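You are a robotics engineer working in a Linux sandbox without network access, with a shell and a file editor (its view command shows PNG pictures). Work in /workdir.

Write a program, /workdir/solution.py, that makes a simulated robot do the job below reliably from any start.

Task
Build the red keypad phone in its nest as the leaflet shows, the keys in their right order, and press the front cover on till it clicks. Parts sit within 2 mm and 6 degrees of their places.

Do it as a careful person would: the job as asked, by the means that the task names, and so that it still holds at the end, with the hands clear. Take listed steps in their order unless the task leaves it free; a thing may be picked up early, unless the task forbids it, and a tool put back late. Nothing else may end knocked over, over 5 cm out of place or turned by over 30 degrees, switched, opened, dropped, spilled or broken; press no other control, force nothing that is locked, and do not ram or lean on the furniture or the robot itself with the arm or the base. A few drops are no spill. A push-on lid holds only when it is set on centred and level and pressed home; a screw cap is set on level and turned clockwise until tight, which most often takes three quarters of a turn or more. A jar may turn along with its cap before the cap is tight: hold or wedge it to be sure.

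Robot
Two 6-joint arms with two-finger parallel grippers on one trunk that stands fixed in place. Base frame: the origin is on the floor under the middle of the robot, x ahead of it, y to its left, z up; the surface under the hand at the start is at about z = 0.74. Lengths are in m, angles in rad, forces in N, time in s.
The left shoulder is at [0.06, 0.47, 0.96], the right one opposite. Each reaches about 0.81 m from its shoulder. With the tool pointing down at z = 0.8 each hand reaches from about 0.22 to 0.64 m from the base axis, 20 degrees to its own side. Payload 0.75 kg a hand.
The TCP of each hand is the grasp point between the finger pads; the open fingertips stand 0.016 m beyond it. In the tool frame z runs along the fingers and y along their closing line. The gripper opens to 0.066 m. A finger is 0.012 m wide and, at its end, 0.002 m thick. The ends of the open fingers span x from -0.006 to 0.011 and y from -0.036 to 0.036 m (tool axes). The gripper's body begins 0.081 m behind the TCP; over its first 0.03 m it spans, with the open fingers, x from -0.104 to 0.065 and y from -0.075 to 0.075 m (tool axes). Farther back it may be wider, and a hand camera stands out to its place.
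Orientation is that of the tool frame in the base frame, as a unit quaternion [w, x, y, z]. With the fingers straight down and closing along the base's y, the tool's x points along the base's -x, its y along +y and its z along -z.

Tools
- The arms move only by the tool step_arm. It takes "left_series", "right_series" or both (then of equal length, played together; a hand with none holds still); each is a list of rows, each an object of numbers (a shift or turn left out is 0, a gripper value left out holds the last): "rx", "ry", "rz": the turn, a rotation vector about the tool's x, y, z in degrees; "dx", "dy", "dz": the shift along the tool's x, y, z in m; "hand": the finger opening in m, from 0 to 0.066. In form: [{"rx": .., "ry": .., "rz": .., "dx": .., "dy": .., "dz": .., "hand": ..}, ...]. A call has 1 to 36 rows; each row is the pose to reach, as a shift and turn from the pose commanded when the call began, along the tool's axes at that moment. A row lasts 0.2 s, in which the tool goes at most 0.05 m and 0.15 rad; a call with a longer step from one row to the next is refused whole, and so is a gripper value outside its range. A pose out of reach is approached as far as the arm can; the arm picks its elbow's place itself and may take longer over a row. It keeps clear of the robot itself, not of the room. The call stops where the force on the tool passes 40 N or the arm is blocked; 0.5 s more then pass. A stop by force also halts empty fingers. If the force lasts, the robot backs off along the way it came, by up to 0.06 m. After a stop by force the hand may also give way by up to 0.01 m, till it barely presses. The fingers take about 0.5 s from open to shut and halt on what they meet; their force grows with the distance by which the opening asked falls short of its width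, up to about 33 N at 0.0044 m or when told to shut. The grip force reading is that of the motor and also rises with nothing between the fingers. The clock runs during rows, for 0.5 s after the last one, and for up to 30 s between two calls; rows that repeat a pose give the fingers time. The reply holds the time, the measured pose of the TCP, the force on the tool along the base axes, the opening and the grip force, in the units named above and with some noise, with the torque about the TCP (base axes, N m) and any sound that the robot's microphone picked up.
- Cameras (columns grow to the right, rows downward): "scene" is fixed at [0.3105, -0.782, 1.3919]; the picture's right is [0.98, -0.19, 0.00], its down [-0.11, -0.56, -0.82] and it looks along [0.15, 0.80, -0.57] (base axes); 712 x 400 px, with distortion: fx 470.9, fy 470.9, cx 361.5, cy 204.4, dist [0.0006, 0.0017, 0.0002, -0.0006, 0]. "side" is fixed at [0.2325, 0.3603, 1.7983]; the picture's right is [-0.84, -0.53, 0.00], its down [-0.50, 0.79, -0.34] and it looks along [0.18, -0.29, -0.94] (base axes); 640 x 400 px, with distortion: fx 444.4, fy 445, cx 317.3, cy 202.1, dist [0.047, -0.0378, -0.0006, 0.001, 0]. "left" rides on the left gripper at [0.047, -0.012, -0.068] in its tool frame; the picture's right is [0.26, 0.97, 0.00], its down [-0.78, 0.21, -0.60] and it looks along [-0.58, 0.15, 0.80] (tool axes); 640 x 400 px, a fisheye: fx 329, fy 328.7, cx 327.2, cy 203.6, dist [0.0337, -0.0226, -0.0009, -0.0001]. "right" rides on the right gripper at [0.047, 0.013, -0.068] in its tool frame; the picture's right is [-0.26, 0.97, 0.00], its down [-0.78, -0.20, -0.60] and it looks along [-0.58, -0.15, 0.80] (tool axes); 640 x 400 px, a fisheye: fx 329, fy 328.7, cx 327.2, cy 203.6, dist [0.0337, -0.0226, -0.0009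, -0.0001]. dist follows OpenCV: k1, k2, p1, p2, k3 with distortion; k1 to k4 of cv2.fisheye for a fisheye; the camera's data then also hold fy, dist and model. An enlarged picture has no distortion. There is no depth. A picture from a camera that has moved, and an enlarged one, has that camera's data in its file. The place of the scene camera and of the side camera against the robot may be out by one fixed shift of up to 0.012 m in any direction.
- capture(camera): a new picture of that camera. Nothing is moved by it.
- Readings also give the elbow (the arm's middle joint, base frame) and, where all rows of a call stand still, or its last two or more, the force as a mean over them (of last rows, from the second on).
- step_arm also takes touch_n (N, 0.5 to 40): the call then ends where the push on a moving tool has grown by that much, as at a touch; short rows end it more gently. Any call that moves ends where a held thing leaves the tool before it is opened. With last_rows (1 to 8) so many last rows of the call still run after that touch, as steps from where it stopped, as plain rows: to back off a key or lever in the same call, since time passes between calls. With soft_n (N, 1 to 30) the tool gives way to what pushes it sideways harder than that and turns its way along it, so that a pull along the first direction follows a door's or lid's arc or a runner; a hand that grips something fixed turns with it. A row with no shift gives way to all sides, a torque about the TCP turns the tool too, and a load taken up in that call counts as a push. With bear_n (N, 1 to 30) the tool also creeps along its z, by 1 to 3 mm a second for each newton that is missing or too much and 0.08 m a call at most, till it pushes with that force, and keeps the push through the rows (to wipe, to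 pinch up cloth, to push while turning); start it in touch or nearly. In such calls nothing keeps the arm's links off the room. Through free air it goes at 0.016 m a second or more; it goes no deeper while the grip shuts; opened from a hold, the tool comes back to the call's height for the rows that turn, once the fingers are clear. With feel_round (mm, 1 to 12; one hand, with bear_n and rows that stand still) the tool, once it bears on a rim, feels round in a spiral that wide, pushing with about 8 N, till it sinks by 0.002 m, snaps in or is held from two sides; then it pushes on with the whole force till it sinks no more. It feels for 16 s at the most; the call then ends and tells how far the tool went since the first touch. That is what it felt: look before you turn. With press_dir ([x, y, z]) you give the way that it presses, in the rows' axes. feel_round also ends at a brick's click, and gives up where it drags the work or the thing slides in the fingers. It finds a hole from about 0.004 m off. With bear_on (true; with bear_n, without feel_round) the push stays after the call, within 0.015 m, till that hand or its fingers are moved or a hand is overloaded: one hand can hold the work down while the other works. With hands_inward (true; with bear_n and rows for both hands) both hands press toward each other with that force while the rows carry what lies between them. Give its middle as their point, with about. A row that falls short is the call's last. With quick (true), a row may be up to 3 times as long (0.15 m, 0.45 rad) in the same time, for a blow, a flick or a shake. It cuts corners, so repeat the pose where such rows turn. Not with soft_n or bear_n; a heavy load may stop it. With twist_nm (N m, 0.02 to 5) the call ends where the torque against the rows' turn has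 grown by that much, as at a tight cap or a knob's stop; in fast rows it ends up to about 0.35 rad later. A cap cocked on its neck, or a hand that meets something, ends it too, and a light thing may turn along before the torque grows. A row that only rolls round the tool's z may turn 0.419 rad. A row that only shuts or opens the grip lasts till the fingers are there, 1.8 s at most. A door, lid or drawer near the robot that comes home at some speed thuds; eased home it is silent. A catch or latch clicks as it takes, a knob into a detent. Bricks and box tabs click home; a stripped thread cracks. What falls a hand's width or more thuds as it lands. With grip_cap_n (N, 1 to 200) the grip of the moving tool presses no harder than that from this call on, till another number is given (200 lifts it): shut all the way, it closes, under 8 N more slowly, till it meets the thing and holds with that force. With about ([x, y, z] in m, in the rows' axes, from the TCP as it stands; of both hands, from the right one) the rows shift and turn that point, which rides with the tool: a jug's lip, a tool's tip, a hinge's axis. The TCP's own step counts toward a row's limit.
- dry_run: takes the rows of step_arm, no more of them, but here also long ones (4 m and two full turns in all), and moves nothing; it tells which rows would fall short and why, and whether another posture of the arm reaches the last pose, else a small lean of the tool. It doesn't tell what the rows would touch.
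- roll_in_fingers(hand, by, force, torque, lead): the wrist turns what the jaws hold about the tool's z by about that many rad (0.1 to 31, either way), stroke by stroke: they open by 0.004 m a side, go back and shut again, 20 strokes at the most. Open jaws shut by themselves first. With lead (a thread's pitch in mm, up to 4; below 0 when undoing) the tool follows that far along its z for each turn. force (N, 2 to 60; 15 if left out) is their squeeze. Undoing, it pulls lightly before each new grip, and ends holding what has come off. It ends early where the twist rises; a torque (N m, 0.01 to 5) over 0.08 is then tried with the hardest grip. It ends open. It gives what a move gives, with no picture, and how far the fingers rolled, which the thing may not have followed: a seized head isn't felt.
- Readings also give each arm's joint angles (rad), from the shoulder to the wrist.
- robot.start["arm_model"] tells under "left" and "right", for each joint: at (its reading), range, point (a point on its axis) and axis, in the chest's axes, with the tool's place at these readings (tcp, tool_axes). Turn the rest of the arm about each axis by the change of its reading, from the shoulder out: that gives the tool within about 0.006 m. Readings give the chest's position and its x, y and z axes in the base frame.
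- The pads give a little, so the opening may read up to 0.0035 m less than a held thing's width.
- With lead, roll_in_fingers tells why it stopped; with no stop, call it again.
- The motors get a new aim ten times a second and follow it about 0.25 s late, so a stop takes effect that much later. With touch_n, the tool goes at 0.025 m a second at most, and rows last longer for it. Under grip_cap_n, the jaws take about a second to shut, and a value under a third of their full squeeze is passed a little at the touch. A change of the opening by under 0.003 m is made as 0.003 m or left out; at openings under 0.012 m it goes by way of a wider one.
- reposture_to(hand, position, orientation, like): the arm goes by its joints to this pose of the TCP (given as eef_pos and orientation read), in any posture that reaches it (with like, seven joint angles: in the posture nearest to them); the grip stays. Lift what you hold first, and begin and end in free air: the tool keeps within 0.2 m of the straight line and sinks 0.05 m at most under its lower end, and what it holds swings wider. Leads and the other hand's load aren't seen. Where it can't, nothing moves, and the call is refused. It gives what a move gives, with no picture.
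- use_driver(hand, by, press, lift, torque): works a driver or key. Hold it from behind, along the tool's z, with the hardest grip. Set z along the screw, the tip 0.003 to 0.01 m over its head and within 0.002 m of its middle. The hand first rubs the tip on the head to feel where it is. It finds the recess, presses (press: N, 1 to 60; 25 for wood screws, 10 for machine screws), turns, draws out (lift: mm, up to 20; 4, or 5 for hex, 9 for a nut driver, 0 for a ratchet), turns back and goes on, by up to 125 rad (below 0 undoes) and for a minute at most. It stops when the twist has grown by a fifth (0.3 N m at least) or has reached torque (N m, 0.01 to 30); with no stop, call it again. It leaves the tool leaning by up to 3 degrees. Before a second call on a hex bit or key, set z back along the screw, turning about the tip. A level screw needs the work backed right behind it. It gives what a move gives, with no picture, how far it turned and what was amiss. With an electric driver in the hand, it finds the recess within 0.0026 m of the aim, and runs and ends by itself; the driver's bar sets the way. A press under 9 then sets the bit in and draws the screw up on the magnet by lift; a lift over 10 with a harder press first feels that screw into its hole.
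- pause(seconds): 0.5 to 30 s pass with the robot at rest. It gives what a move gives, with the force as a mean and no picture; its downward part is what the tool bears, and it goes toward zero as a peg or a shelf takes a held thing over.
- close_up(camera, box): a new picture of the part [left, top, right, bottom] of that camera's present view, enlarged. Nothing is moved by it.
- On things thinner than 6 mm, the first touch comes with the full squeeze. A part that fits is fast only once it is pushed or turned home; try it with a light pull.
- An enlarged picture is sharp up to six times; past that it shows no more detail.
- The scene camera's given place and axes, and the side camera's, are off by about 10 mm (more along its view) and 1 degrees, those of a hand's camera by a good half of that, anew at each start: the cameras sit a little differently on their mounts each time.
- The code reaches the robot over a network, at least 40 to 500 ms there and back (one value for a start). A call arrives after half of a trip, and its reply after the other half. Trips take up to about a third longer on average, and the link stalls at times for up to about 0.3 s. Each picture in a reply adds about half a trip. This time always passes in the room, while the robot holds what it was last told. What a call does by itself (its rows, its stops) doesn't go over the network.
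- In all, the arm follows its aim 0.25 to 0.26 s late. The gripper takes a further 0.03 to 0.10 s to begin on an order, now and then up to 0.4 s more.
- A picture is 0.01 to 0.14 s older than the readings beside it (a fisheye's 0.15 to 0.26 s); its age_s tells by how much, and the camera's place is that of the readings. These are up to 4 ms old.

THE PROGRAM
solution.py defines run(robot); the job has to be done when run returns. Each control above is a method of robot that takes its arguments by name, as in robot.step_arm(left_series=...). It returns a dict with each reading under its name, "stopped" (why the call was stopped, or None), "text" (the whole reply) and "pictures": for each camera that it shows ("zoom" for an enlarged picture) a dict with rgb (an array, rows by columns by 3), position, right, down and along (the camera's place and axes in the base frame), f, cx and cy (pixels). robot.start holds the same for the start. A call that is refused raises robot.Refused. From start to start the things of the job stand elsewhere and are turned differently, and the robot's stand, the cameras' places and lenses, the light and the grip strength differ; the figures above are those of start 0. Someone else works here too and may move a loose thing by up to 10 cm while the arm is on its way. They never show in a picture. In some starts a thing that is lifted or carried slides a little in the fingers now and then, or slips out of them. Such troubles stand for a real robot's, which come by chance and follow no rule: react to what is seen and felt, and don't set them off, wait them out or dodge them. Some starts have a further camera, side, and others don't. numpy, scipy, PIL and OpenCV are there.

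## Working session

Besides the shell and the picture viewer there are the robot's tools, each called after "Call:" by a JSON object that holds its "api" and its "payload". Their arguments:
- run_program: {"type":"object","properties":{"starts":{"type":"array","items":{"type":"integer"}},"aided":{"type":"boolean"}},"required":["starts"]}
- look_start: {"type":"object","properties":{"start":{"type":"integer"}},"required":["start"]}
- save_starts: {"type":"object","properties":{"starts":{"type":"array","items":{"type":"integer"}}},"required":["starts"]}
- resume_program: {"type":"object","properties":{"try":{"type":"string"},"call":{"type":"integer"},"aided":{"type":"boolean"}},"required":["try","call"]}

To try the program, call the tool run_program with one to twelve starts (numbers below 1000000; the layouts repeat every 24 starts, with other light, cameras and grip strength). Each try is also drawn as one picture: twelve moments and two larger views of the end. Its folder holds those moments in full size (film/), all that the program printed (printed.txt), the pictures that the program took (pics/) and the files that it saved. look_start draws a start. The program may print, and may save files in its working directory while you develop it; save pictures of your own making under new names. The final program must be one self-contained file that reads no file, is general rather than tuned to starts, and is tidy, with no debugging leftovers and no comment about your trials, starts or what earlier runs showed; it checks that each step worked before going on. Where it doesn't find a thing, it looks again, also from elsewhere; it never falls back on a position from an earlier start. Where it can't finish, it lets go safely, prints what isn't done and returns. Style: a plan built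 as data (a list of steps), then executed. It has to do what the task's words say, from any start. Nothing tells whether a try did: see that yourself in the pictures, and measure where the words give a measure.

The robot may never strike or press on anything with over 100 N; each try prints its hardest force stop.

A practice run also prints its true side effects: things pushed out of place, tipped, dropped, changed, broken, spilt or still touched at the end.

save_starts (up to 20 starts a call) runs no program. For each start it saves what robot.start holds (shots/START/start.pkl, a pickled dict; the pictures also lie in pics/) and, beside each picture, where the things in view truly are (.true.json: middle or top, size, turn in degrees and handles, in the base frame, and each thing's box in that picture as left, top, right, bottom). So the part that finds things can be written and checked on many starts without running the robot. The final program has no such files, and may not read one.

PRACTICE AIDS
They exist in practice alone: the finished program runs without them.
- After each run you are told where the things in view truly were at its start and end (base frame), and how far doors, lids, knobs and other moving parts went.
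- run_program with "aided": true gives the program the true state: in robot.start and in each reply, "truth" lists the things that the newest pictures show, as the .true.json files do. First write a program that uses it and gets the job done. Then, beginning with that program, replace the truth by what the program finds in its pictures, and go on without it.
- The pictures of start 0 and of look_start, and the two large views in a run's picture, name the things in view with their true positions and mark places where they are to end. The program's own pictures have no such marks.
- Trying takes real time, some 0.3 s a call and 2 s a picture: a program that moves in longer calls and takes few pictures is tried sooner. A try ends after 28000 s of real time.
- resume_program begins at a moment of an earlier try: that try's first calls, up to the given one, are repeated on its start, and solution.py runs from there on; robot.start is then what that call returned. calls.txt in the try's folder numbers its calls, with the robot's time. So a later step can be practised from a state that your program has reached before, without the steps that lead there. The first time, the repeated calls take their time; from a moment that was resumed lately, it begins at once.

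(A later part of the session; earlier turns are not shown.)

```bash
cd /workdir/src; wc -l *.py; cat 7_job.py
```

```text
   179 1_geometry.py
   279 2_models.py
   469 3_vision.py
   498 4_arm.py
   119 5_finding.py
   266 6_planner.py
   417 7_job.py
    38 8_run.py
  2265 total


# ---------------------------------------------------------------- the plan

@dataclass
class Seat:
    """Put a part on its support, at this place (mm, in the support's frame), between guides this tall (mm)."""
    part: str
    support: str
    at: tuple
    guide: float


@dataclass
class Press:
    """Press a seated part home at these points (mm, in its frame)."""
    part: str
    points: tuple


PLAN = [
    Seat("back shell", "nest", (0, 0, NEST_TOP + 1.8), 4.5),
    Seat("motor", "back shell", (14.5, 34, SHELL_FLOOR), 2.7),
    Seat("speaker", "back shell", (-10.5, 34, SHELL_FLOOR), 2.7),
    Seat("battery", "back shell", (0, -18, SHELL_FLOOR), 2.7),
    Seat("board", "back shell", (0, 0, BOARD_SEAT), 4.9),
    Seat("earpiece", "board", (0, 52.4, BOARD_TOP), 2.0),
    Seat("display", "board", (0, 27, BOARD_TOP), 2.0),
    Seat("key frame", "board", (0, -27, BOARD_TOP), 3.7),
    Seat("call row", "key frame", (0, 25, 0), 2.4),
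    Seat("row 123", "key frame", (0, 14, 0), 2.4),
    Seat("row 456", "key frame", (0, 3, 0), 2.4),
    Seat("row 789", "key frame", (0, -8, 0), 2.4),
    Seat("row *0#", "key frame", (0, -19, 0), 2.4),
    Seat("front cover", "back shell", (0, 0, SHELL_RIM), 8.8)]
SEATS = {step.part: step for step in PLAN if isinstance(step, Seat)}


# ---------------------------------------------------------------- the workplace

TABLE_HEIGHT = 0.74
OVERVIEWS = ((0.45, 0.1, 25), (0.45, 0.1, 55), (0.48, 0.22, 25), (0.42, 0.02, 35))
NEST_VIEWS = (((0, 0, 1), 2.2), ((-0.7, 0, 1), -0.8), ((0, 0.7, 1), 0.7), ((-0.5, 0.5, 1), -2.4),
              ((-0.6, -0.3, 1), 0.8), ((0.3, 0.5, 1), 2.4), ((-0.9, 0.2, 1), 2.6))
WORK_AREA = (np.array([0.24, -0.44]), np.array([0.76, 0.55]))
SURVEY_SLANTS = ((0, 0, 1), (-0.4, 0.3, 1), (-0.3, -0.4, 1))


PHONE_DOUBT = spread(1.5 * MM, 0.5 * DEG)
SEAT_TOLERANCE = np.array([1.2, 1.2]) * MM


def side_for(point):
    return "left" if point[1] > -0.02 else "right"


def corner_gap(shape, first, second):
    """How far the corners of a shape in one pose are from those in another, sideways and upward."""
    gaps = carry(second, shape.corners) - carry(first, shape.corners)
    return np.array([np.linalg.norm(gaps[:, :2], axis=1).max(), np.abs(gaps[:, 2]).max()])


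def overlapping(first, second):
    """Whether of two (shape, pose) pairs one has its middle within the other's outline."""
    return any((np.abs((inverse(place) @ other)[:2, 3]) < shape.size[:2] / 2).all()
               for (shape, place), (_, other) in ((first, second), (second, first)))


class Workplace:
    """The arms, the table, the nest and the parts, as far as they have been measured."""

    def __init__(self, robot):
        self.table = Table(TABLE_HEIGHT)
        self.arms = {side: Arm(robot, side, self.table) for side in ("right", "left")}
        self.calibration = Calibration(list(self.arms.values()))
        self.nest = self.active = None
        self.phone, self.seated, self.loose, self.overviews = NEST, {}, {}, []
        self.blamed = {name: [] for name in SEATS}
        self.surveys = 0

    def use(self, side):
        """The arm on this side, with the other one out of its way."""
        if self.active != side:
            self.arms["left" if side == "right" else "right"].park()
            self.active = side
        return self.arms[side]

    def seat_of(self, name):
        """Where a part belongs, given where its support has come to lie."""
        support = SEATS[name].support
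        base = self.nest if support == "nest" else self.seated[support] if support in self.seated else self.seat_of(support)
        return base @ pose(None, np.array(SEATS[name].at) * MM)

    def is_in_seat(self, name, seen, lenience=1.0):
        return (corner_gap(SHAPES[name], self.seat_of(name), seen.pose) < lenience * SEAT_TOLERANCE).all()

    def phone_without(self, but=None):
        """The nest and the seated parts as one shape."""
        return assembled(self.nest, [(NEST, self.nest)] + [(SHAPES[name], place) for name, place in self.seated.items()
                                                           if name != but])

    def note_seated(self, name, seen):
        seat = self.seat_of(name)
        off = inverse(seat) @ seen.pose
        self.seated[name] = seat @ pose(about_z(yaw_of(off)), off[:3, 3] * (1, 1, 0))
        self.phone = self.phone_without()
        self.remember(name, [])

    def shift_in(self, picture, part):
        """The frame that moves the known phone onto the one in a picture, where a (shape, pose) pair is before it."""
        view = copy.copy(picture)
        view.hiding = [part, *picture.hiding]
        seen = fit(view, self.phone, Estimate(self.nest, PHONE_DOUBT), camera_doubt=NO_DOUBT)
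        return seen.pose @ inverse(self.nest) if seen.score > 0.4 else np.eye(4)

    def review(self, pictures, newest):
        """Take back the uncovered parts that two pictures no longer show in their seats."""
        things = [(SHAPES[name], place) for name, place in self.seated.items()] + [newest]
        for number, (name, place) in enumerate(list(self.seated.items())):
            if not any(overlapping(things[number], later) for later in things[number + 1:]):
                guess, behind = Estimate(place, spread(0.7 * MM, 2 * DEG)), [(self.phone_without(name), self.nest), newest]
                sightings = [fit(picture, SHAPES[name], guess, behind) for picture in pictures]
                sure = max(conviction(picture, name, seen) for picture, seen in zip(pictures, sightings))
                if sure <= 0 or not self.is_in_seat(name, fused(*sightings), 1.4):
                    del self.seated[name]
                    self.phone = self.phone_without()
                    self.remember(name, [guess])

    def loose_things(self, but=None):
        return [(SHAPES[name], places[0].pose) for name, places in self.loose.items() if places and name != but]

    def remember(self, name, places):
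        self.loose[name] = places
        self.table.furnish(self.loose_things())

    def sight_nest(self, arm, picture, known):
        guesses = [Estimate(self.calibration.nest, spread(0.004, 2 * DEG))] if known else []
        for attempt in range(2):
            seen = max((recognise(picture, {"nest": NEST}, guess)[1] for guess in guesses),
                       key=lambda estimate: estimate.score, default=None)
            if seen and seen.score > 0.5 and (seen.pose[:3, 1] @ self.calibration.nest[:3, 1] > 0.9
                                              or not self.calibration.has_nest):
                if not self.calibration.has_nest:
                    self.calibration.guess_nest(seen.pose, TABLE_HEIGHT)
                self.calibration.add(arm, picture, seen, of_nest=True)
                return True
            guesses = search(picture, NEST, "top", TABLE_HEIGHT)
        return False

    def calibrate(self, side):
        arm, sign = self.use(side), 1 if side == "left" else -1
        fingers_seen = nest_seen = False
        for number, (x, y, lean) in enumerate(OVERVIEWS):
            if number >= 2 and fingers_seen and nest_seen:
                break
            arm.go(joints_at(side, tool_pose([x, y * sign, TABLE_HEIGHT + 0.24], np.pi, lean * DEG)), WIDE_OPEN)
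            fingers_seen = fingers_seen or self.calibration.add_fingers(arm)
            picture = arm.photo()
            nest_seen |= self.sight_nest(arm, picture, nest_seen)
            self.overviews.append(picture)
        if not (fingers_seen and nest_seen):
            raise Trouble("the %s camera does not find the nest and its own fingers" % side)
        self.table.redraw(self.overviews)
        self.table.find_leaflet(self.calibration.nest)
        sights = 0
        for (x, y, z), spin in NEST_VIEWS:
            picture = arm.look(self.calibration.nest[:3, 3], 0.19, 0.1, (x, y * sign, z), spin * sign)
            sights += self.sight_nest(arm, picture, True)
        if sights < 4:
            raise Trouble("the %s arm could not be calibrated" % side)
        self.nest = self.calibration.nest
        self.table.height = self.nest[2, 3]

    def survey(self):
        """Picture all of the work area that is not known to be bare, and find the loose parts in it."""
        table, pictures = self.table, []
        slant = SURVEY_SLANTS[self.surveys % len(SURVEY_SLANTS)]
        spots = np.mgrid[tuple(slice(low, high, 0.008) for low, high in zip(*WORK_AREA))].reshape(2, -1).T
        spots = np.column_stack([spots, np.full(len(spots), table.height)])
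        spots = spots[table.terrain(~widened(table.nest | (table.leaflet > 0), 0.012)).at(spots)]
        if self.surveys:
            table.bare[:] = False
        while len(spots := spots[~table.terrain(table.bare).at(spots)]):
            first = spots[np.argmax(spots[:, 1] * (1 if self.active == "left" or not pictures else -1))]
            near = np.linalg.norm(spots - first, axis=1) < 0.11
            aim = spots[near].mean(axis=0)
            pictures.append(self.use(side_for(aim)).look(aim, 0.22, 0.125, slant))
            shown = table.terrain(~widened(~table.note(pictures[-1]), 0.02)).at(spots)
            spots = spots[~shown & (np.linalg.norm(spots - first, axis=1) > 0.03)]
        if not self.surveys:
            table.redraw(self.overviews + pictures)
            table.find_leaflet(self.nest)
        self.surveys += 1
        self.loose = find_parts(pictures, [name for name in SEATS if name not in self.seated], {}, table)
        table.furnish(self.loose_things())

    def inspect(self, name, guess):
        """Look closely from two sides at what lies near a guess. True if it is the named part."""
        centre, radius = middle_of(name, guess), SHAPES[name].radius
        if on_nest := self.table.terrain(self.table.nest).at(centre):
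            centre, radius = (centre + carry(self.nest, UP * 0.02)) / 2, max(radius, 0.05)
        arm = self.use(side_for(centre))
        inward = unit((SHOULDER[arm.side] - centre) * (1, 1, 0))
        pictures = [arm.look(centre, 0.135 + 0.5 * radius, radius + 0.025,
                             UP + 0.15 * inward + aside * np.cross(UP, inward)) for aside in (-0.45, 0.45)]
        for picture in pictures:
            if on_nest:
                picture.move(inverse(self.shift_in(picture, (SHAPES[name], guess.pose))))
            self.table.note(picture)
        sure, member, seen = study(pictures, name, guess.loosened(1.5 * MM, 3 * DEG), self.table.height,
                                   [(self.phone, self.nest)])
        if sure <= 0 or not rests_near(member, seen, self.table.height):
            return False
        if face_up(seen.pose) != "top":
            member = name
        if member not in self.seated:
            self.remember(member, [squared_up(member, seen, self.seat_of(member))])
            if on_nest:
                self.review(pictures, (SHAPES[member], seen.pose))
        return member == name

    def look_round(self, name, centre):
        """Where a part may be that has gone from a place."""
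        arm = self.use(side_for(centre))
        pictures = [arm.look(centre + (x, y, 0), 0.22, 0.125) for x, y in ((-0.05, -0.05), (-0.05, 0.05), (0.04, 0))]
        for picture in pictures:
            self.table.note(picture)
        known = {other: places[0] for other, places in self.loose.items() if places and other != name}
        return find_parts(pictures, [name], known, self.table, with_nest=True).get(name, [])

    def locate(self, name):
        """A part's estimate, from a close look; it is searched for, farther and farther afield, if need be."""
        last = [middle_of(name, seen) for seen in self.loose.get(name, [])[:1]]
        searches = [functools.partial(self.look_round, name, centre) for centre in last] + [None] * len(SURVEY_SLANTS)
        guesses = self.loose.get(name, [])
        while not any(self.inspect(name, guess) for guess in guesses[:3]):
            self.remember(name, [])
            if not searches:
                raise Trouble("the %s is not to be found" % name)
            nearby = searches.pop(0)
            if not nearby:
                self.survey()
            guesses = nearby() if nearby else self.loose.get(name, [])
        return self.loose[name][0]


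# ---------------------------------------------------------------- handling the parts

GRIP_FORCE = 14
HOLD_DOUBT = (1.0 * MM, 3 * DEG)
MOVES_PER_PART = 10
LANDINGS = 4


class Handling:
    """Brings one part from wherever it lies into its seat."""

    def __init__(self, place, step):
        self.place, self.step, self.name, self.shape = place, step, step.part, SHAPES[step.part]
        self.arm = self.held = self.width = None
        self.lifted = False

    def photo(self, guess, least_radius=0.0):
        return self.arm.photo(middle_of(self.name, guess), max(self.shape.radius + 0.01, least_radius))

    def sight(self, picture, guesses, shift=np.eye(4), camera_doubt=CAMERA_DOUBT):
        """The part near one of these guesses in a picture, which shows the phone moved by the shift."""
        first, behind = guesses[0], [(self.place.phone, shift @ self.place.nest)]
        sightings = [fit(picture, self.shape, guess, behind, camera_doubt, start=guess.loosened(1 * MM, 0))
                     for guess in guesses]
        for wider in (True, False):
            sure, seen = max(((conviction(picture, self.name, seen), seen) for seen in sightings), key=lambda s: s[0])
            if sure < 0.35 and wider:
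                others = search(picture, self.shape, face_up(first.pose), carry(first.pose, self.shape.corners)[:, 2].min(),
                                lambda points: np.linalg.norm((points - middle_of(self.name, first))[:, :2], axis=1) < 0.02)
                sightings += [recognise(picture, {self.name: self.shape}, guess, behind)[1]
                              for guess in [first.loosened(4 * MM, 12 * DEG)] + others]
        if sure <= 0:
            raise Lost("the %s is not where it should be" % self.name)
        return squared_up(self.name, seen, first.pose)

    def is_holding(self):
        return self.arm.opening > max(self.width - 3 * MM, 0.5 * self.width)

    def measure_hold(self, picture, holds, shift=np.eye(4)):
        """Find how the part sits in the fingers, given how it may."""
        tool = self.arm.tool
        if not self.is_holding():
            raise Lost("the %s is not in the fingers" % self.name)
        guesses = [held.moved(tool).loosened(*HOLD_DOUBT) for held in holds]
        self.held = self.sight(picture, guesses, shift, NO_DOUBT).moved(inverse(tool))
        self.arm.load = carry(self.held.pose, self.shape.corners)

    def sight_phone(self):
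        """The phone's shift in a picture from here; the hold is measured anew if that shows it has changed."""
        before, held = self.held, self.held.moved(self.arm.tool)
        picture = self.photo(held, 0.05)
        shift = self.place.shift_in(picture, (self.shape, held.pose))
        unchanged = fit(picture, self.shape, Estimate(held.pose, NO_DOUBT), [(self.place.phone, shift @ self.place.nest)],
                        NO_DOUBT)
        if unchanged.score < 0.8 * before.score or not self.is_holding():
            self.measure_hold(picture, [before], shift)
            if self.held.score < unchanged.score + 0.08:
                self.held = before
        return shift

    def pick(self, move, seen):
        arm = self.arm = self.place.use(move.arm.side)
        grasp = move.grasp
        tool = seen.pose @ grasp.hold
        away = unit(UP - tool[:3, 1] * tool[2, 1])
        hover = arm.solve(shifted(tool, away * HOVER))
        arm.go(arm.solve(shifted(tool, UP * HOVER)) if hover is None else hover, WIDE_OPEN)
        seen = self.sight(self.photo(seen), [seen.loosened(0.6 * MM, 0.4 * DEG)])
        self.place.loose[self.name] = [seen]
        if corner_gap(self.shape, tool @ inverse(grasp.hold), seen.pose).max() > 5 * MM:
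            raise Lost("the %s has moved" % self.name)
        tool, table = seen.pose @ grasp.hold, self.place.table.height_under(self.shape, seen.pose)
        arm.slide(shifted(tool, away * 0.01), move.opening)
        if (lowest := carry(tool, finger_points(move.opening))[:, 2].min() - table) < 0.9 * MM:
            short = arm.land(shifted(tool, -UP * lowest), TIP, 8 * MM, 0.0, 0.8 * MM, 1.5 * DEG)
        else:
            arm.settle(shifted(tool, away * 0.008), TIP, 1.0 * MM, 2.5 * MM, 1.5 * DEG)
            arm.slide(shifted(tool, away * 0.5 * MM))
            short = -arm.settle(tool, TIP, 0.8 * MM, 0.45 * MM, 1.5 * DEG)[2]
        if short > 2.8 * MM:
            raise Trouble("the fingers do not get down beside the %s" % self.name)
        arm.grip(0.0, grip_cap_n=GRIP_FORCE)
        self.width, self.held = arm.opening + 0.8 * MM, seen.moved(inverse(arm.tool))
        self.held.pose[1, 3] += carry(inverse(tool) @ arm.tool, TIP)[1]
        if not -3.5 * MM - 0.2 * grasp.room < self.width - grasp.width < 3 * MM + grasp.room:
            raise Trouble("the fingers have missed the %s" % self.name)
        self.lifted = True
        arm.slide(shifted(arm.tool, UP * HOVER))
        squared = [] if grasp.square is None else [Estimate(inverse(grasp.square), spread(2 * MM, 6 * DEG))]
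        self.measure_hold(self.photo(self.held.moved(arm.tool)), [self.held, *squared])

    def let_go(self):
        """Open the fingers a little and draw them away upward."""
        arm = self.arm
        if self.held is not None:
            self.place.loose[self.name] = [self.held.moved(arm.tool).loosened(*HOLD_DOUBT)]
            self.held, self.lifted, arm.load = None, False, np.zeros((0, 3))
            arm.grip(max(arm.opening, self.width) + RELEASE, grip_cap_n=200)
        arm.swing(TIP, 8 * MM)
        arm.slide(shifted(arm.tool, UP * HOVER))

    def grasp(self):
        return Grasp(inverse(self.held.pose), self.width)

    def carry_over(self, target):
        """Bring the held part to hover over a target."""
        joints = self.arm.solve(shifted(target @ inverse(self.held.pose), UP * HOVER))
        if joints is None:
            raise Trouble("the %s cannot be put down as it is held" % self.name)
        self.arm.go(joints)

    def put_on_table(self, planner, target):
        self.carry_over(target)
        goal = shifted(target @ inverse(self.held.pose), UP * planner.drop(self.grasp(), target))
        self.arm.land(goal, carry(self.held.pose, self.shape.middle), 8 * MM, 0.0, 4 * MM, 3 * DEG)
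        self.arm.relax()
        self.let_go()

    def put_in_seat(self, planner, target):
        """Set the part down between its guides, and again if a picture shows that it has missed them."""
        arm, guide = self.arm, self.step.guide * MM
        angle = float(np.clip(0.45 * MM / self.shape.radius, 0.45 * DEG, 1.5 * DEG))
        self.carry_over(target)
        arm.slide(shifted(target @ inverse(self.held.pose), UP * (guide + 7 * MM)))
        shift = self.sight_phone()
        for landing in range(LANDINGS):
            if landing:
                arm.swing(TIP, guide + 2 * MM)
            drop = planner.drop(self.grasp(), target)
            goal, gate = shifted(target, UP * drop), max(guide - drop - 0.5 * MM, 0.0)
            arm.land(shift @ goal @ inverse(self.held.pose), self.held.pose[:3, 3], gate + 3 * MM, gate, 0.45 * MM, angle)
            arm.relax()
            shift, place = self.sight_phone(), arm.tool @ self.held.pose
            sideways, short = corner_gap(self.shape, shift @ goal, place)[0], (place - shift @ goal)[2, 3]
            if sideways < 0.7 * MM + 0.004 * self.shape.radius and short < max(1.3 * MM, gate - 0.8 * MM):
                break
        self.let_go()

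    def recover(self, planner):
        """Free the hand after a trouble; what it has lifted is set down on the table."""
        arm = self.arm
        if self.lifted:
            arm.grip(0.0)
            if self.is_holding():
                self.put_on_table(planner, planner.anywhere(arm, self.grasp()))
                return
            place = arm.tool @ self.held.pose
            self.held.pose = inverse(arm.tool) @ resting(self.shape, place[:3, :3], np.append(place[:2, 3], self.place.table.height))
        self.let_go()

    def advance(self):
        """Look where the part is, and unless that is its seat, make one move with it."""
        place, blamed = self.place, self.place.blamed[self.name]
        seated, seen = len(place.seated), place.locate(self.name)
        if place.is_in_seat(self.name, seen):
            place.note_seated(self.name, seen)
            return
        if len(place.seated) < seated:
            return
        if len(blamed) >= MOVES_PER_PART:
            raise Trouble("the %s could not be seated" % self.name)
        planner = Planner(place, self.step)
        move, blame = planner.best_move(seen.pose, blamed), 0.7
        try:
            self.pick(move, seen)
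            put = planner.move_as_held(self.arm, self.grasp(), move.to_seat)
            (self.put_in_seat if put.to_seat else self.put_on_table)(planner, put.target)
        except Trouble as trouble:
            blame = 0.0 if isinstance(trouble, Lost) and not self.lifted else 4.0
            self.recover(planner)
        blamed.append((move.grasp.hold, blame))
```

```bash
cd /workdir/src; cat 4_arm.py
```

```text
# ---------------------------------------------------------------- free space

FLOOR_PLAN = (np.array([0.1, -0.75]), np.array([1.0, 0.75]))
PLAN_CELL = 1 * MM
RACK_HEIGHT = 0.011
LEAFLET_SLOPE = 2.6
PLATFORM_CELLS = 75
PLATFORM_HEIGHT = 0.1


class Terrain:
    """Heights over a grid that lies in the x-y plane of a frame."""

    def __init__(self, frame, low, cell, heights):
        self.to_local, self.low, self.cell, self.heights = inverse(frame), low, cell, heights

    def cells(self, points):
        local = carry(self.to_local, points)
        index = np.clip((local[..., :2] - self.low) / self.cell, 0, np.array(self.heights.shape) - 1).astype(int)
        return (index[..., 0], index[..., 1]), local[..., 2]

    def at(self, points):
        return self.heights[self.cells(points)[0]]

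    def gaps(self, points):
        index, heights = self.cells(points)
        return heights - self.heights[index]

    def add_box(self, shape, place):
        grid = np.meshgrid(*(np.linspace(-0.5, 0.5, 2 + int(size / self.cell * 1.5)) * size for size in shape.size))
        index, heights = self.cells(carry(place, np.reshape(grid, (3, -1)).T + shape.middle))
        np.maximum.at(self.heights, index, heights)


def relief_of(shape, place):
    """The heights of a shape that lies level, in fine detail."""
    cell, low = 0.2 * MM, np.array([-0.056, -0.091])
    heights = np.full(np.round(-2 * low / cell).astype(int), -1, np.float32)
    layers = [slab.rings(level) for slab in shape.slabs
              for level in ([slab.top] if slab.top_outline is None else np.linspace(slab.bottom, slab.top, 5))]
    for rings in sorted(layers, key=lambda rings: rings[0][0, 2]):
        cv2.fillPoly(heights, [np.int32(np.round(((ring[:, :2] - low) / cell - 0.5) * 16)[:, ::-1]) for ring in rings],
                     float(rings[0][0, 2]), cv2.LINE_8, 4)
    return Terrain(place, low, cell, heights)


def widened(mask, width):
    return cv2.dilate(np.uint8(mask), np.ones((2 * round(width / PLAN_CELL) + 1,) * 2, np.uint8)) > 0


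class Table:
    """Where the pictures have shown bare mat, and what stands in the hands' way."""

    def __init__(self, height):
        self.height = height
        size = tuple(np.round((FLOOR_PLAN[1] - FLOOR_PLAN[0]) / PLAN_CELL).astype(int))
        self.bare, self.seen, self.nest = (np.zeros(size, bool) for _ in range(3))
        self.leaflet = np.zeros(size, np.float32)
        self.clutter = self.terrain(np.full(size, 0.03, np.float32))

    def terrain(self, heights):
        return Terrain(pose(None, UP * self.height), FLOOR_PLAN[0], PLAN_CELL, heights)

    def height_under(self, shape, place):
        """The table's height as a part that touches it shows it best, else as the nest does."""
        lowest = carry(place, shape.corners)[:, 2].min()
        return lowest if lowest < self.height + 2.5 * MM else self.height

    def footprint(self, shape, place):
        mask = np.zeros(self.bare.shape, np.uint8)
        cells = np.int32((carry(place, shape.corners)[:, :2] - FLOOR_PLAN[0]) / PLAN_CELL)
        return cv2.fillConvexPoly(mask, cv2.convexHull(cells[:, ::-1].copy()), 1) > 0

    def note(self, picture, steepest=50 * DEG):
        """Add a picture and return the cells that it shows.

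        Mat once seen stays bare, unless a thing shows up well away from all known things.
        """
        rows, columns = np.ogrid[:picture.size[1], :picture.size[0]]
        right, down = (columns - picture.centre[0]) / picture.focal, (rows - picture.centre[1]) / picture.focal
        slopes = -picture.camera[2, :3]
        steep = slopes[0] * right + slopes[1] * down + slopes[2] > np.cos(steepest) * np.sqrt(right ** 2 + down ** 2 + 1)
        marks = np.uint8((1 + (hues_in(picture) == MAT)) * (steep & ~hidden_in(picture)))
        seen = inverse(picture.camera) @ pose(None, [*(FLOOR_PLAN[0] + PLAN_CELL / 2), self.height])
        lens = np.array([[picture.focal, 0, picture.centre[0]], [0, picture.focal, picture.centre[1]], [0, 0, 1]])
        marks = cv2.warpPerspective(marks, lens @ (seen[:3, [1, 0, 3]] * (PLAN_CELL, PLAN_CELL, 1)),
                                    self.bare.shape[::-1], flags=cv2.INTER_NEAREST | cv2.WARP_INVERSE_MAP)
        covered = marks == 1
        new = cv2.erode(np.uint8(covered & ~widened(~self.bare, 0.016)), np.ones((3, 3), np.uint8))
        self.bare = (self.bare | (marks == 2)) & ~(covered & widened(new, 0.018))
        self.seen |= marks > 0
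        return marks > 0

    def redraw(self, pictures):
        """Forget what was known and go by these pictures."""
        self.bare[:] = self.seen[:] = False
        for picture in pictures:
            self.note(picture.arm.posed(picture))

    def find_leaflet(self, nest):
        """Whatever covers a wide area beyond the nest's middle is taken to rise steeply from its near edge."""
        self.nest = self.footprint(NEST, nest)
        covered = np.uint8(~self.bare & self.seen & ~widened(self.nest, 0.02))[::4, ::4].copy()
        covered[:int((nest[0, 3] - FLOOR_PLAN[0][0]) / PLAN_CELL / 4)] = 0
        wide = cv2.morphologyEx(covered, cv2.MORPH_OPEN, np.ones((13, 41), np.uint8))
        behind = np.cumsum(np.maximum.accumulate(cv2.dilate(wide, np.ones((3, 9), np.uint8)), axis=0), axis=0)
        self.leaflet = cv2.resize(np.float32(behind * 4 * PLAN_CELL * LEAFLET_SLOPE), self.bare.shape[::-1],
                                  interpolation=cv2.INTER_NEAREST)
        self.furnish([])

    def ground(self, things):
        """The heights of everything but the nest, given the (shape, pose) pairs of the loose parts."""
        racks = cv2.GaussianBlur(np.float32(~self.bare & ~widened(self.nest, 0.006)), (0, 0), 1.0)
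        ground = self.terrain(np.maximum(np.clip(racks * 1.4 - 0.2, 0, 1) * np.float32(RACK_HEIGHT), self.leaflet))
        ground.heights[:PLATFORM_CELLS] = PLATFORM_HEIGHT
        for shape, place in things:
            ground.add_box(shape, place)
        return ground

    def furnish(self, things):
        """Set the heights that moves through free air keep away from."""
        heights = np.maximum(self.ground(things).heights, (self.nest | ~self.seen) * np.float32(0.024))
        self.clutter = self.terrain(cv2.dilate(heights, np.ones((17, 17), np.uint8)))

    def may_hold(self, shape, taken, with_nest):
        """A test for the points at which a shape's middle may lie, apart from these (shape, pose) pairs."""
        free = (self.leaflet == 0) & self.seen & (with_nest | ~widened(self.nest, 0.004))
        free[:PLATFORM_CELLS + 20] = False
        mask = widened(~self.bare & free, max(0.012, 0.8 * shape.radius)) & widened(free, 0.008)
        for other in taken:
            mask &= ~self.footprint(*other)
        return self.terrain(mask).at

    def open_spots(self, radius, near, things):
        """Points near another, each with bare mat this far round it."""
        free = self.bare & (self.ground(things).heights < 0.5 * MM) & ~self.nest
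        room = cv2.distanceTransform(np.uint8(free), cv2.DIST_L2, 3)[::10, ::10] * PLAN_CELL
        spots = FLOOR_PLAN[0] + 10 * PLAN_CELL * np.argwhere(room > min(radius, 0.9 * room.max()))
        chosen = []
        for spot in spots[np.argsort(np.linalg.norm(spots - near, axis=1))]:
            if len(chosen) < 3 and all(np.linalg.norm(spot - other) > 0.05 for other in chosen):
                chosen.append(spot)
        return [np.append(spot, self.height) for spot in chosen]


def box_points(x, y, z):
    """Points on the edges of a box."""
    grid = np.array(list(itertools.product(range(4), repeat=3)))
    grid = grid[np.isin(grid, (0, 3)).sum(axis=1) >= 2]
    low, high = np.array([x, y, z]).T
    return low + (high - low) * grid / 3


@functools.lru_cache(64)
def finger_points(opening, backs=(0, 2, 5, 10, 18, 30), margin=0.0):
    """Points round the fingers, in rings so many mm behind their tips."""
    rings = [np.column_stack([finger_section(back, side, opening, margin) * MM, np.full(4, TIP[2] - back * MM)])
             for back in backs for side in (1, -1)]
    return np.vstack([ring + (np.roll(ring, -1, 0) - ring) * share for ring in rings for share in (0, 0.25, 0.5, 0.75)])


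PALM = np.vstack([box_points((-0.104, 0.03), (-0.035, 0.035), (-0.15, -0.081)),
                  box_points((-0.03, 0.03), (-0.075, 0.075), (-0.11, -0.081)),
                  box_points((0.035, 0.068), (-0.035, 0.035), (-0.11, -0.064)),
                  box_points((-0.03, 0.03), (-0.04, 0.04), (-0.22, -0.15))])
OPEN_HAND = np.vstack([PALM, finger_points(0.066, (0, 30))[np.arange(64) % 16 < 4], [TIP]])


# ---------------------------------------------------------------- the arms

CAMERA_MOUNT = {
    side: pose(turn(turn_vector(np.array([[0.256 * sign, 0.967, 0.0],
                                          [-0.776, 0.204 * sign, -0.597],
                                          [-0.578, 0.152 * sign, 0.802]]).T)),
               [0.047, -0.0125 * sign, -0.068])
    for side, sign in (("left", 1), ("right", -1))}
WIDE_OPEN = 0.066
JOINT_SIGNS = {"left": np.array([-1.0, 1, 1, -1, 1, -1]), "right": np.ones(6)}
JOINT_EFFORT = np.array([2.0, 2.0, 1.5, 0.7, 1.0, 0.5])

# A joint sticks while its command is within a band about the point where it just bears its
# load, and creeps toward that point meanwhile.
STICK = np.array([0.16, 0.5, 0.53, 0.16, 0.25, 0.18]) * DEG
STICK_PER_METRE = np.array([0.0, 1.4, 0.0, 0.0, 0.0, 0.0]) * DEG
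SAG = np.array([0.0, 0.0, 0.33, 0.0, 0.09, 0.0]) * DEG
SAG_PER_METRE = np.array([0.0, 2.9, 0.0, 0.0, 0.0, 0.0]) * DEG
CREEP_GAIN = np.array([2.0, 6.0, 2.5, 1.0, 1.0, 1.0])


class Arm:
    """One arm with its camera: its calibration, its commands and its last reading."""

    def __init__(self, robot, side, table):
        self.robot, self.side, self.table = robot, side, table
        self.lens = robot.start["pictures"][side]
        self.offsets = np.zeros(6)
        self.mount = CAMERA_MOUNT[side]
        self.load = np.zeros((0, 3))
        self.take(robot.start)
        self.lose_aim()

    def take(self, reply):
        self.reply = reply
        read = pose(from_quaternion(reply[self.side + "_orientation"]), reply[self.side + "_eef_pos"])
        self.read_joints = joints_at(self.side, read)
        self.opening = reply[self.side + "_opening"]

    def lose_aim(self):
        """Guess the command from the reading, till the next absolute move sets it."""
        self.aim = self.aim_for(self.joints)
        self.aim_known = False

    @property
    def joints(self):
        return self.read_joints + self.offsets

    @property
    def tool(self):
        return tool_at(self.side, self.joints)

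    def solve(self, tool, slack=0.0):
        """The joints for a tool pose, or None where it is out of reach."""
        joints = joints_at(self.side, tool)
        return joints if in_range(joints, slack) and in_range(joints - self.offsets) else None

    def aim_for(self, joints, urge=0.0):
        """The command at which the arm rests with these true joint angles, pulling this far toward a side."""
        tool, _, points = chain(self.side, joints)
        lever = np.linalg.norm(((points[3] + tool[:3, 3]) / 2 - points[0])[:2])
        stick = 0.95 * (STICK + STICK_PER_METRE * lever)
        return joints - self.offsets - SAG - SAG_PER_METRE * lever + np.clip(urge, -stick, stick)

    def play(self, aims, opening=None, **options):
        """Run commands, one a row."""
        for first in range(0, len(aims), 30):
            batch = aims[first:first + 30]
            start = tool_at(self.side, self.aim)
            rows = []
            for aim in batch:
                step = difference(start, tool_at(self.side, aim)) / [1, 1, 1, DEG, DEG, DEG]
                rows.append(dict(zip(("dx", "dy", "dz", "rx", "ry", "rz"), step.round(6).tolist())))
                if opening is not None:
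                    rows[-1]["hand"] = float(np.clip(opening, 0, WIDE_OPEN))
            self.take(self.robot.step_arm(**{self.side + "_series": rows}, **options))
            self.aim = batch[-1]
            if self.reply["stopped"] or any("out of reach" in key for key in self.reply):
                self.lose_aim()
                raise Stopped("the %s arm stopped: %s" % (self.side, self.reply["stopped"] or "out of reach"))

    def rows_to(self, aims, pace=1.0, last=None):
        """The way through these commands, cut into rows that the robot accepts."""
        rows, last = [], self.aim if last is None else last
        for aim in aims:
            count = 1
            while True:
                part = [last + (aim - last) * (i + 1) / count for i in range(count)]
                tools = [tool_at(self.side, joints) for joints in [last] + part]
                steps = np.array([difference(a, b) for a, b in zip(tools, tools[1:])])
                size = max(np.linalg.norm(steps[:, :3], axis=1).max() / 0.04,
                           np.linalg.norm(steps[:, 3:], axis=1).max() / 0.14,
                           np.abs(aim - last).max() / count / 0.18) / pace
                if size <= 1:
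                    break
                count = max(count + 1, int(count * size))
            rows, last = rows + part, aim
        return rows

    def fix_aim(self):
        """Repeat the command as an absolute move, after which it is known exactly."""
        tool = tool_at(self.side, self.aim)
        like = np.insert(self.aim * JOINT_SIGNS[self.side], 2, 0.0)
        self.take(self.robot.reposture_to(hand=self.side, position=tool[:3, 3].tolist(),
                                          orientation=to_quaternion(tool[:3, :3]), like=like.tolist()))
        self.aim_known = True

    def clearance(self, joints):
        """The least gap under the hand and its load."""
        return self.table.clutter.gaps(carry(tool_at(self.side, joints), np.vstack([OPEN_HAND, self.load]))).min()

    def raised(self, joints, height):
        """A posture with the tool higher by so much, drawn back as far as the reach demands."""
        tool = tool_at(self.side, joints)
        inward = unit((SHOULDER[self.side] - tool[:3, 3]) * (1, 1, 0))
        for back in np.arange(0.2, 1.5, 0.3) * height:
            lifted = self.solve(shifted(tool, UP * height + inward * back))
            if lifted is not None:
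                return lifted
        return joints - np.array([0, 2 * height, 0, 0, 0, 0])

    def route(self, goal):
        """Postures that lead to the goal with the most room that there is to be had."""
        start, best = self.joints, None
        enough = min(0.02, self.clearance(start), self.clearance(goal)) - 0.002
        for height in (0.0, 0.03, 0.06, 0.1, 0.16, 0.24):
            way = [self.raised(start, height), self.raised(goal, height), goal] if height else [goal]
            room = min(self.clearance(a + (b - a) * share) for a, b in zip([start] + way, way)
                       for share in np.linspace(0, 1, 3 + int(np.abs(b - a).max() / 0.06)))
            if room >= enough:
                return way
            if best is None or room > best[0]:
                best = room, way
        if best[0] < min(enough, 0) - 0.02:
            raise Trouble("no free way for the %s hand" % self.side)
        return best[1]

    def go(self, goal, opening=None):
        """Move through free air to a posture."""
        way = self.route(goal)
        aims = [self.aim_for(joints, joints - before) for joints, before in zip(way, [self.joints] + way)]
        self.play(self.rows_to(aims, 0.6 if len(self.load) else 1.0), opening)
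        if not self.aim_known:
            self.fix_aim()

    def follow(self, way, opening=None, pace=0.25):
        """Go through nearby postures, after taking up the slack of the joints that have to move."""
        present = self.joints
        urge = CREEP_GAIN * (way[-1] - present)
        taut = self.rows_to([self.aim_for(present, 0.8 * CREEP_GAIN * (way[0] - present))])
        self.play(taut + self.rows_to([self.aim_for(joints, urge) for joints in way], pace, taut[-1]), opening)

    def slide(self, goal, opening=None):
        """Move the tool in a straight line to a pose."""
        start = self.tool
        step = difference(start, goal)
        count = 1 + int(np.linalg.norm(step[:3]) / 0.01)
        self.follow([joints_at(self.side, start @ twist(step * (i + 1) / count)) for i in range(count)], opening)

    def miss(self, goal, point):
        """How far a point that rides with the tool, and the tool's turn, are from the goal's."""
        tool = self.tool
        return np.concatenate([carry(goal, point) - carry(tool, point), turn_vector(goal[:3, :3] @ tool[:3, :3].T)])

    def settle(self, goal, point, sideways, upward, angle=DEG, tries=20):
        """Correct the command till the point is that near its goal, and return what is still missing."""
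        joints = joints_at(self.side, goal)
        weights = np.repeat([1, sideways / angle], 3)
        ease = np.array([1, 0.5, 1, 0.7, 0.7, 1])
        slopes = weights[:, None] * jacobian(self.side, joints, carry(goal, point)) * ease
        solver = ease[:, None] * np.linalg.solve(slopes.T @ slopes + 1e-5 * np.eye(6), slopes.T) * weights
        learnt = np.zeros(6)
        for done in range(tries):
            miss = self.miss(goal, point)
            if max(np.linalg.norm(miss[:2]) / sideways, abs(miss[2]) / upward,
                   np.linalg.norm(miss[3:] * (0.6, 0.6, 1)) / angle) < 1 + 1.5 * (done / tries) ** 2:
                break
            step = solver @ (miss * (1, 1, 1, 0.5, 0.5, 0.7))
            self.play(self.rows_to([self.aim_for(joints, CREEP_GAIN * step) + learnt]))
            learnt = np.clip(learnt + np.clip(0.5 * step, -0.1 * DEG, 0.1 * DEG), -DEG, DEG)
        return self.miss(goal, point)

    def swing(self, point, rise):
        """Raise or lower a point that rides with the tool by the shoulder alone; the other joints stick meanwhile."""
        joints = self.joints
        joints[1] += rise / jacobian(self.side, joints, carry(self.tool, point))[2, 1]
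        self.follow([joints], pace=0.12)

    def land(self, goal, point, height, gate, sideways, angle):
        """Sink from a height to a goal where something will stop the tool, and return how far above it that was.

        The point keeps to the shoulder's arc, which is laid to pass right over the goal at the height of the gate.
        """
        arc = jacobian(self.side, joints_at(self.side, goal), carry(goal, point))[:3, 1]
        above = shifted(goal, UP * gate + arc / arc[2] * (height - gate))
        if abs(self.miss(above, point)[2]) > 3 * MM:
            self.slide(above)
        self.settle(above, point, sideways, 1.2 * MM, angle)
        for press in (3.5 * MM, 7 * MM):
            self.swing(point, self.miss(goal, point)[2] - press)
            if self.miss(goal, point)[2] > -0.7 * MM:
                break
        return -self.miss(goal, point)[2]

    def relax(self):
        """Stop pressing, without moving."""
        self.play([self.aim_for(self.joints, np.array([0, -0.3 * DEG, 0, 0, 0, 0]))] * 2)

    def grip(self, opening, **options):
        """Work the fingers while the arm's command stays as it is."""
        self.play([self.aim] * 2, opening, **options)

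    def photo(self, point=None, radius=0.0):
        """An enlarged picture of a ball about a point, or of the whole view."""
        self.take(self.robot.pause(seconds=0.5))
        tool, (height, width) = self.tool, self.lens["rgb"].shape[:2]
        camera, box = tool @ self.mount, np.array([0.5 * width - 0.55 * height, 0, 0.5 * width + 0.55 * height, height])
        if point is not None:
            seen = carry(inverse(camera), point)
            aside = np.hypot(seen[0], seen[1]) + 1e-9
            centre = self.lens["f"] * np.arctan2(aside, seen[2]) * seen[:2] / aside + (self.lens["cx"], self.lens["cy"])
            half = np.clip(self.lens["f"] * np.arctan(radius / np.linalg.norm(seen)), 40, height / 2)
            centre = np.clip(centre, half, (width - half, height - half))
            box = np.concatenate([centre - half, centre + half])
        shot = self.robot.close_up(camera=self.side, box=[int(edge) for edge in box])["pictures"]["zoom"]
        picture = Picture(np.asarray(shot["rgb"], np.uint8), shot["f"], np.array([shot["cx"], shot["cy"]]), camera)
        picture.arm, picture.read_joints, picture.opening = self, self.read_joints, self.opening
        return self.posed(picture)

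    def posed(self, picture):
        """A picture of this arm's camera, placed by the calibration as it is now."""
        tool = tool_at(self.side, picture.read_joints + self.offsets)
        picture.camera, picture.hiding = tool @ self.mount, [(fingers_shape(picture.opening, 0, 65, 0.7), tool)]
        return picture

    def viewpoint(self, point, distance, toward=UP, spin=None):
        """A posture whose camera sees a point from about this direction, between the open fingers."""
        postures, present = [], self.joints
        gaze = unit(carry(inverse(self.mount), TIP + (0.005, 0, 0)))
        to_tool = pose(about_x(np.pi) @ turn(np.cross(gaze, UP))) @ inverse(self.mount)
        for slant, bearing in [(0, 0)] + list(itertools.product((13, 26, 39, 50), range(0, 360, 30))):
            aside = about_z(bearing * DEG) @ about_y(slant * DEG)
            off = np.arccos(np.clip(aside[:, 2] @ unit(toward), -1, 1))
            for roll, farther in itertools.product(np.arange(0, 360, 24) * DEG, (1.0, 1.3)):
                camera = pose(aside @ about_z(roll), point + aside[:, 2] * distance * farther)
                joints = self.solve(camera @ to_tool, 0.08)
                if joints is not None:
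                    cost = 4 * off + 3 * (farther - 1) + 0.25 * JOINT_EFFORT @ np.abs(joints - present) + 0.3 * abs(joints[3])
                    postures.append((cost + (0 if spin is None else abs(joints[5] - spin)), len(postures), joints))
        for _, _, joints in sorted(postures):
            if self.clearance(joints) > 0.015:
                return joints
        raise Trouble("the %s camera cannot be brought to look there" % self.side)

    def look(self, point, distance, radius, toward=UP, spin=None):
        self.go(self.viewpoint(point, distance, toward, spin), WIDE_OPEN)
        return self.photo(point, radius)

    def park(self):
        outward = 0.25 if self.side == "left" else -0.25
        self.go(np.array([outward, -0.55, 2.25, 0.0, 1.3, np.clip(self.joints[5], -1.5, 1.5)]))


# ---------------------------------------------------------------- calibration

OFFSET_DOUBT = np.array([1.5, 0.7, 0.7, 4.0, 2.5, 2.0]) * DEG
MOUNT_DOUBT = np.array([7 * MM] * 3 + [1.2 * DEG] * 3)
NEST_DOUBT = np.array([0.1, 0.1, 0.01, 0.05 * DEG, 0.05 * DEG, 1.0])


class Calibration:
    """The joints' offsets, the cameras' mounts and the nest's pose, from sights of the fingers and the nest."""

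    def __init__(self, arms):
        self.arms, self.sights = arms, []
        self.numbers = np.zeros(12 * len(arms) + 6)
        self.doubt = np.concatenate([OFFSET_DOUBT, MOUNT_DOUBT] * len(arms) + [NEST_DOUBT])
        self.nest_guess, self.has_nest = np.eye(4), False

    def guess_nest(self, seen, height):
        self.nest_guess, self.has_nest = pose(about_z(yaw_of(seen)), [seen[0, 3], seen[1, 3], height]), True

    @property
    def nest(self):
        return self.nest_guess @ twist(self.numbers[-6:])

    def of_arm(self, arm, numbers):
        first = 12 * self.arms.index(arm)
        return numbers[first:first + 6], CAMERA_MOUNT[arm.side] @ twist(numbers[first + 6:first + 12])

    def misses(self, numbers):
        result = [numbers / self.doubt]
        for arm, joints, seen, weight in self.sights:
            offsets, mount = self.of_arm(arm, numbers)
            thing = np.eye(4) if joints is None else (
                inverse(tool_at(arm.side, joints + offsets)) @ self.nest_guess @ twist(numbers[-6:]))
            result.append(weight @ difference(seen, inverse(mount) @ thing))
        return np.concatenate(result)

    def add(self, arm, picture, estimate, of_nest):
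        seen = inverse(picture.camera) @ estimate.pose
        self.sights.append((arm, picture.read_joints if of_nest else None, seen,
                            np.linalg.cholesky(np.linalg.inv(estimate.covariance)).T))
        self.numbers = least_squares(self.misses, self.numbers, x_scale=self.doubt, loss="soft_l1", f_scale=2.5,
                                     max_nfev=12).x
        for each in self.arms:
            each.offsets, each.mount = self.of_arm(each, self.numbers)

    def add_fingers(self, arm):
        """Picture the fingers, half shut and open, to learn where the camera sits on the hand."""
        shifts = np.array(list(itertools.product((-0.016, -0.005, 0.005, 0.016), repeat=3)))
        for opening in (0.028, WIDE_OPEN):
            arm.grip(opening)
            picture, tool = arm.photo(carry(arm.tool, TIP / 2), 0.05), arm.tool
            fingers, roots = fingers_shape(arm.opening, 0, 32), fingers_shape(arm.opening, 28, 65, 1.0)

            def fit_from(start, doubt, finest):
                picture.hiding = [(roots, start)]
                return fit(picture, fingers, Estimate(start, spread(0.01, 1.5 * DEG if finest > 1 else 0.1)), (),
                           spread(0.1 * MM, 0.3 * DEG), finest, Estimate(start, spread(doubt, 0)))

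            best = max((fit_from(tool @ pose(None, shift), 0.006, 5) for shift in shifts), key=lambda e: e.score)
            best = fit_from(fit_from(best.pose, 2 * MM, 1).pose, 0.5 * MM, 1)
            if best.score < 0.55:
                return False
            self.add(arm, picture, best, of_nest=False)
            shifts = shifts[:1] * 0
        return True
```

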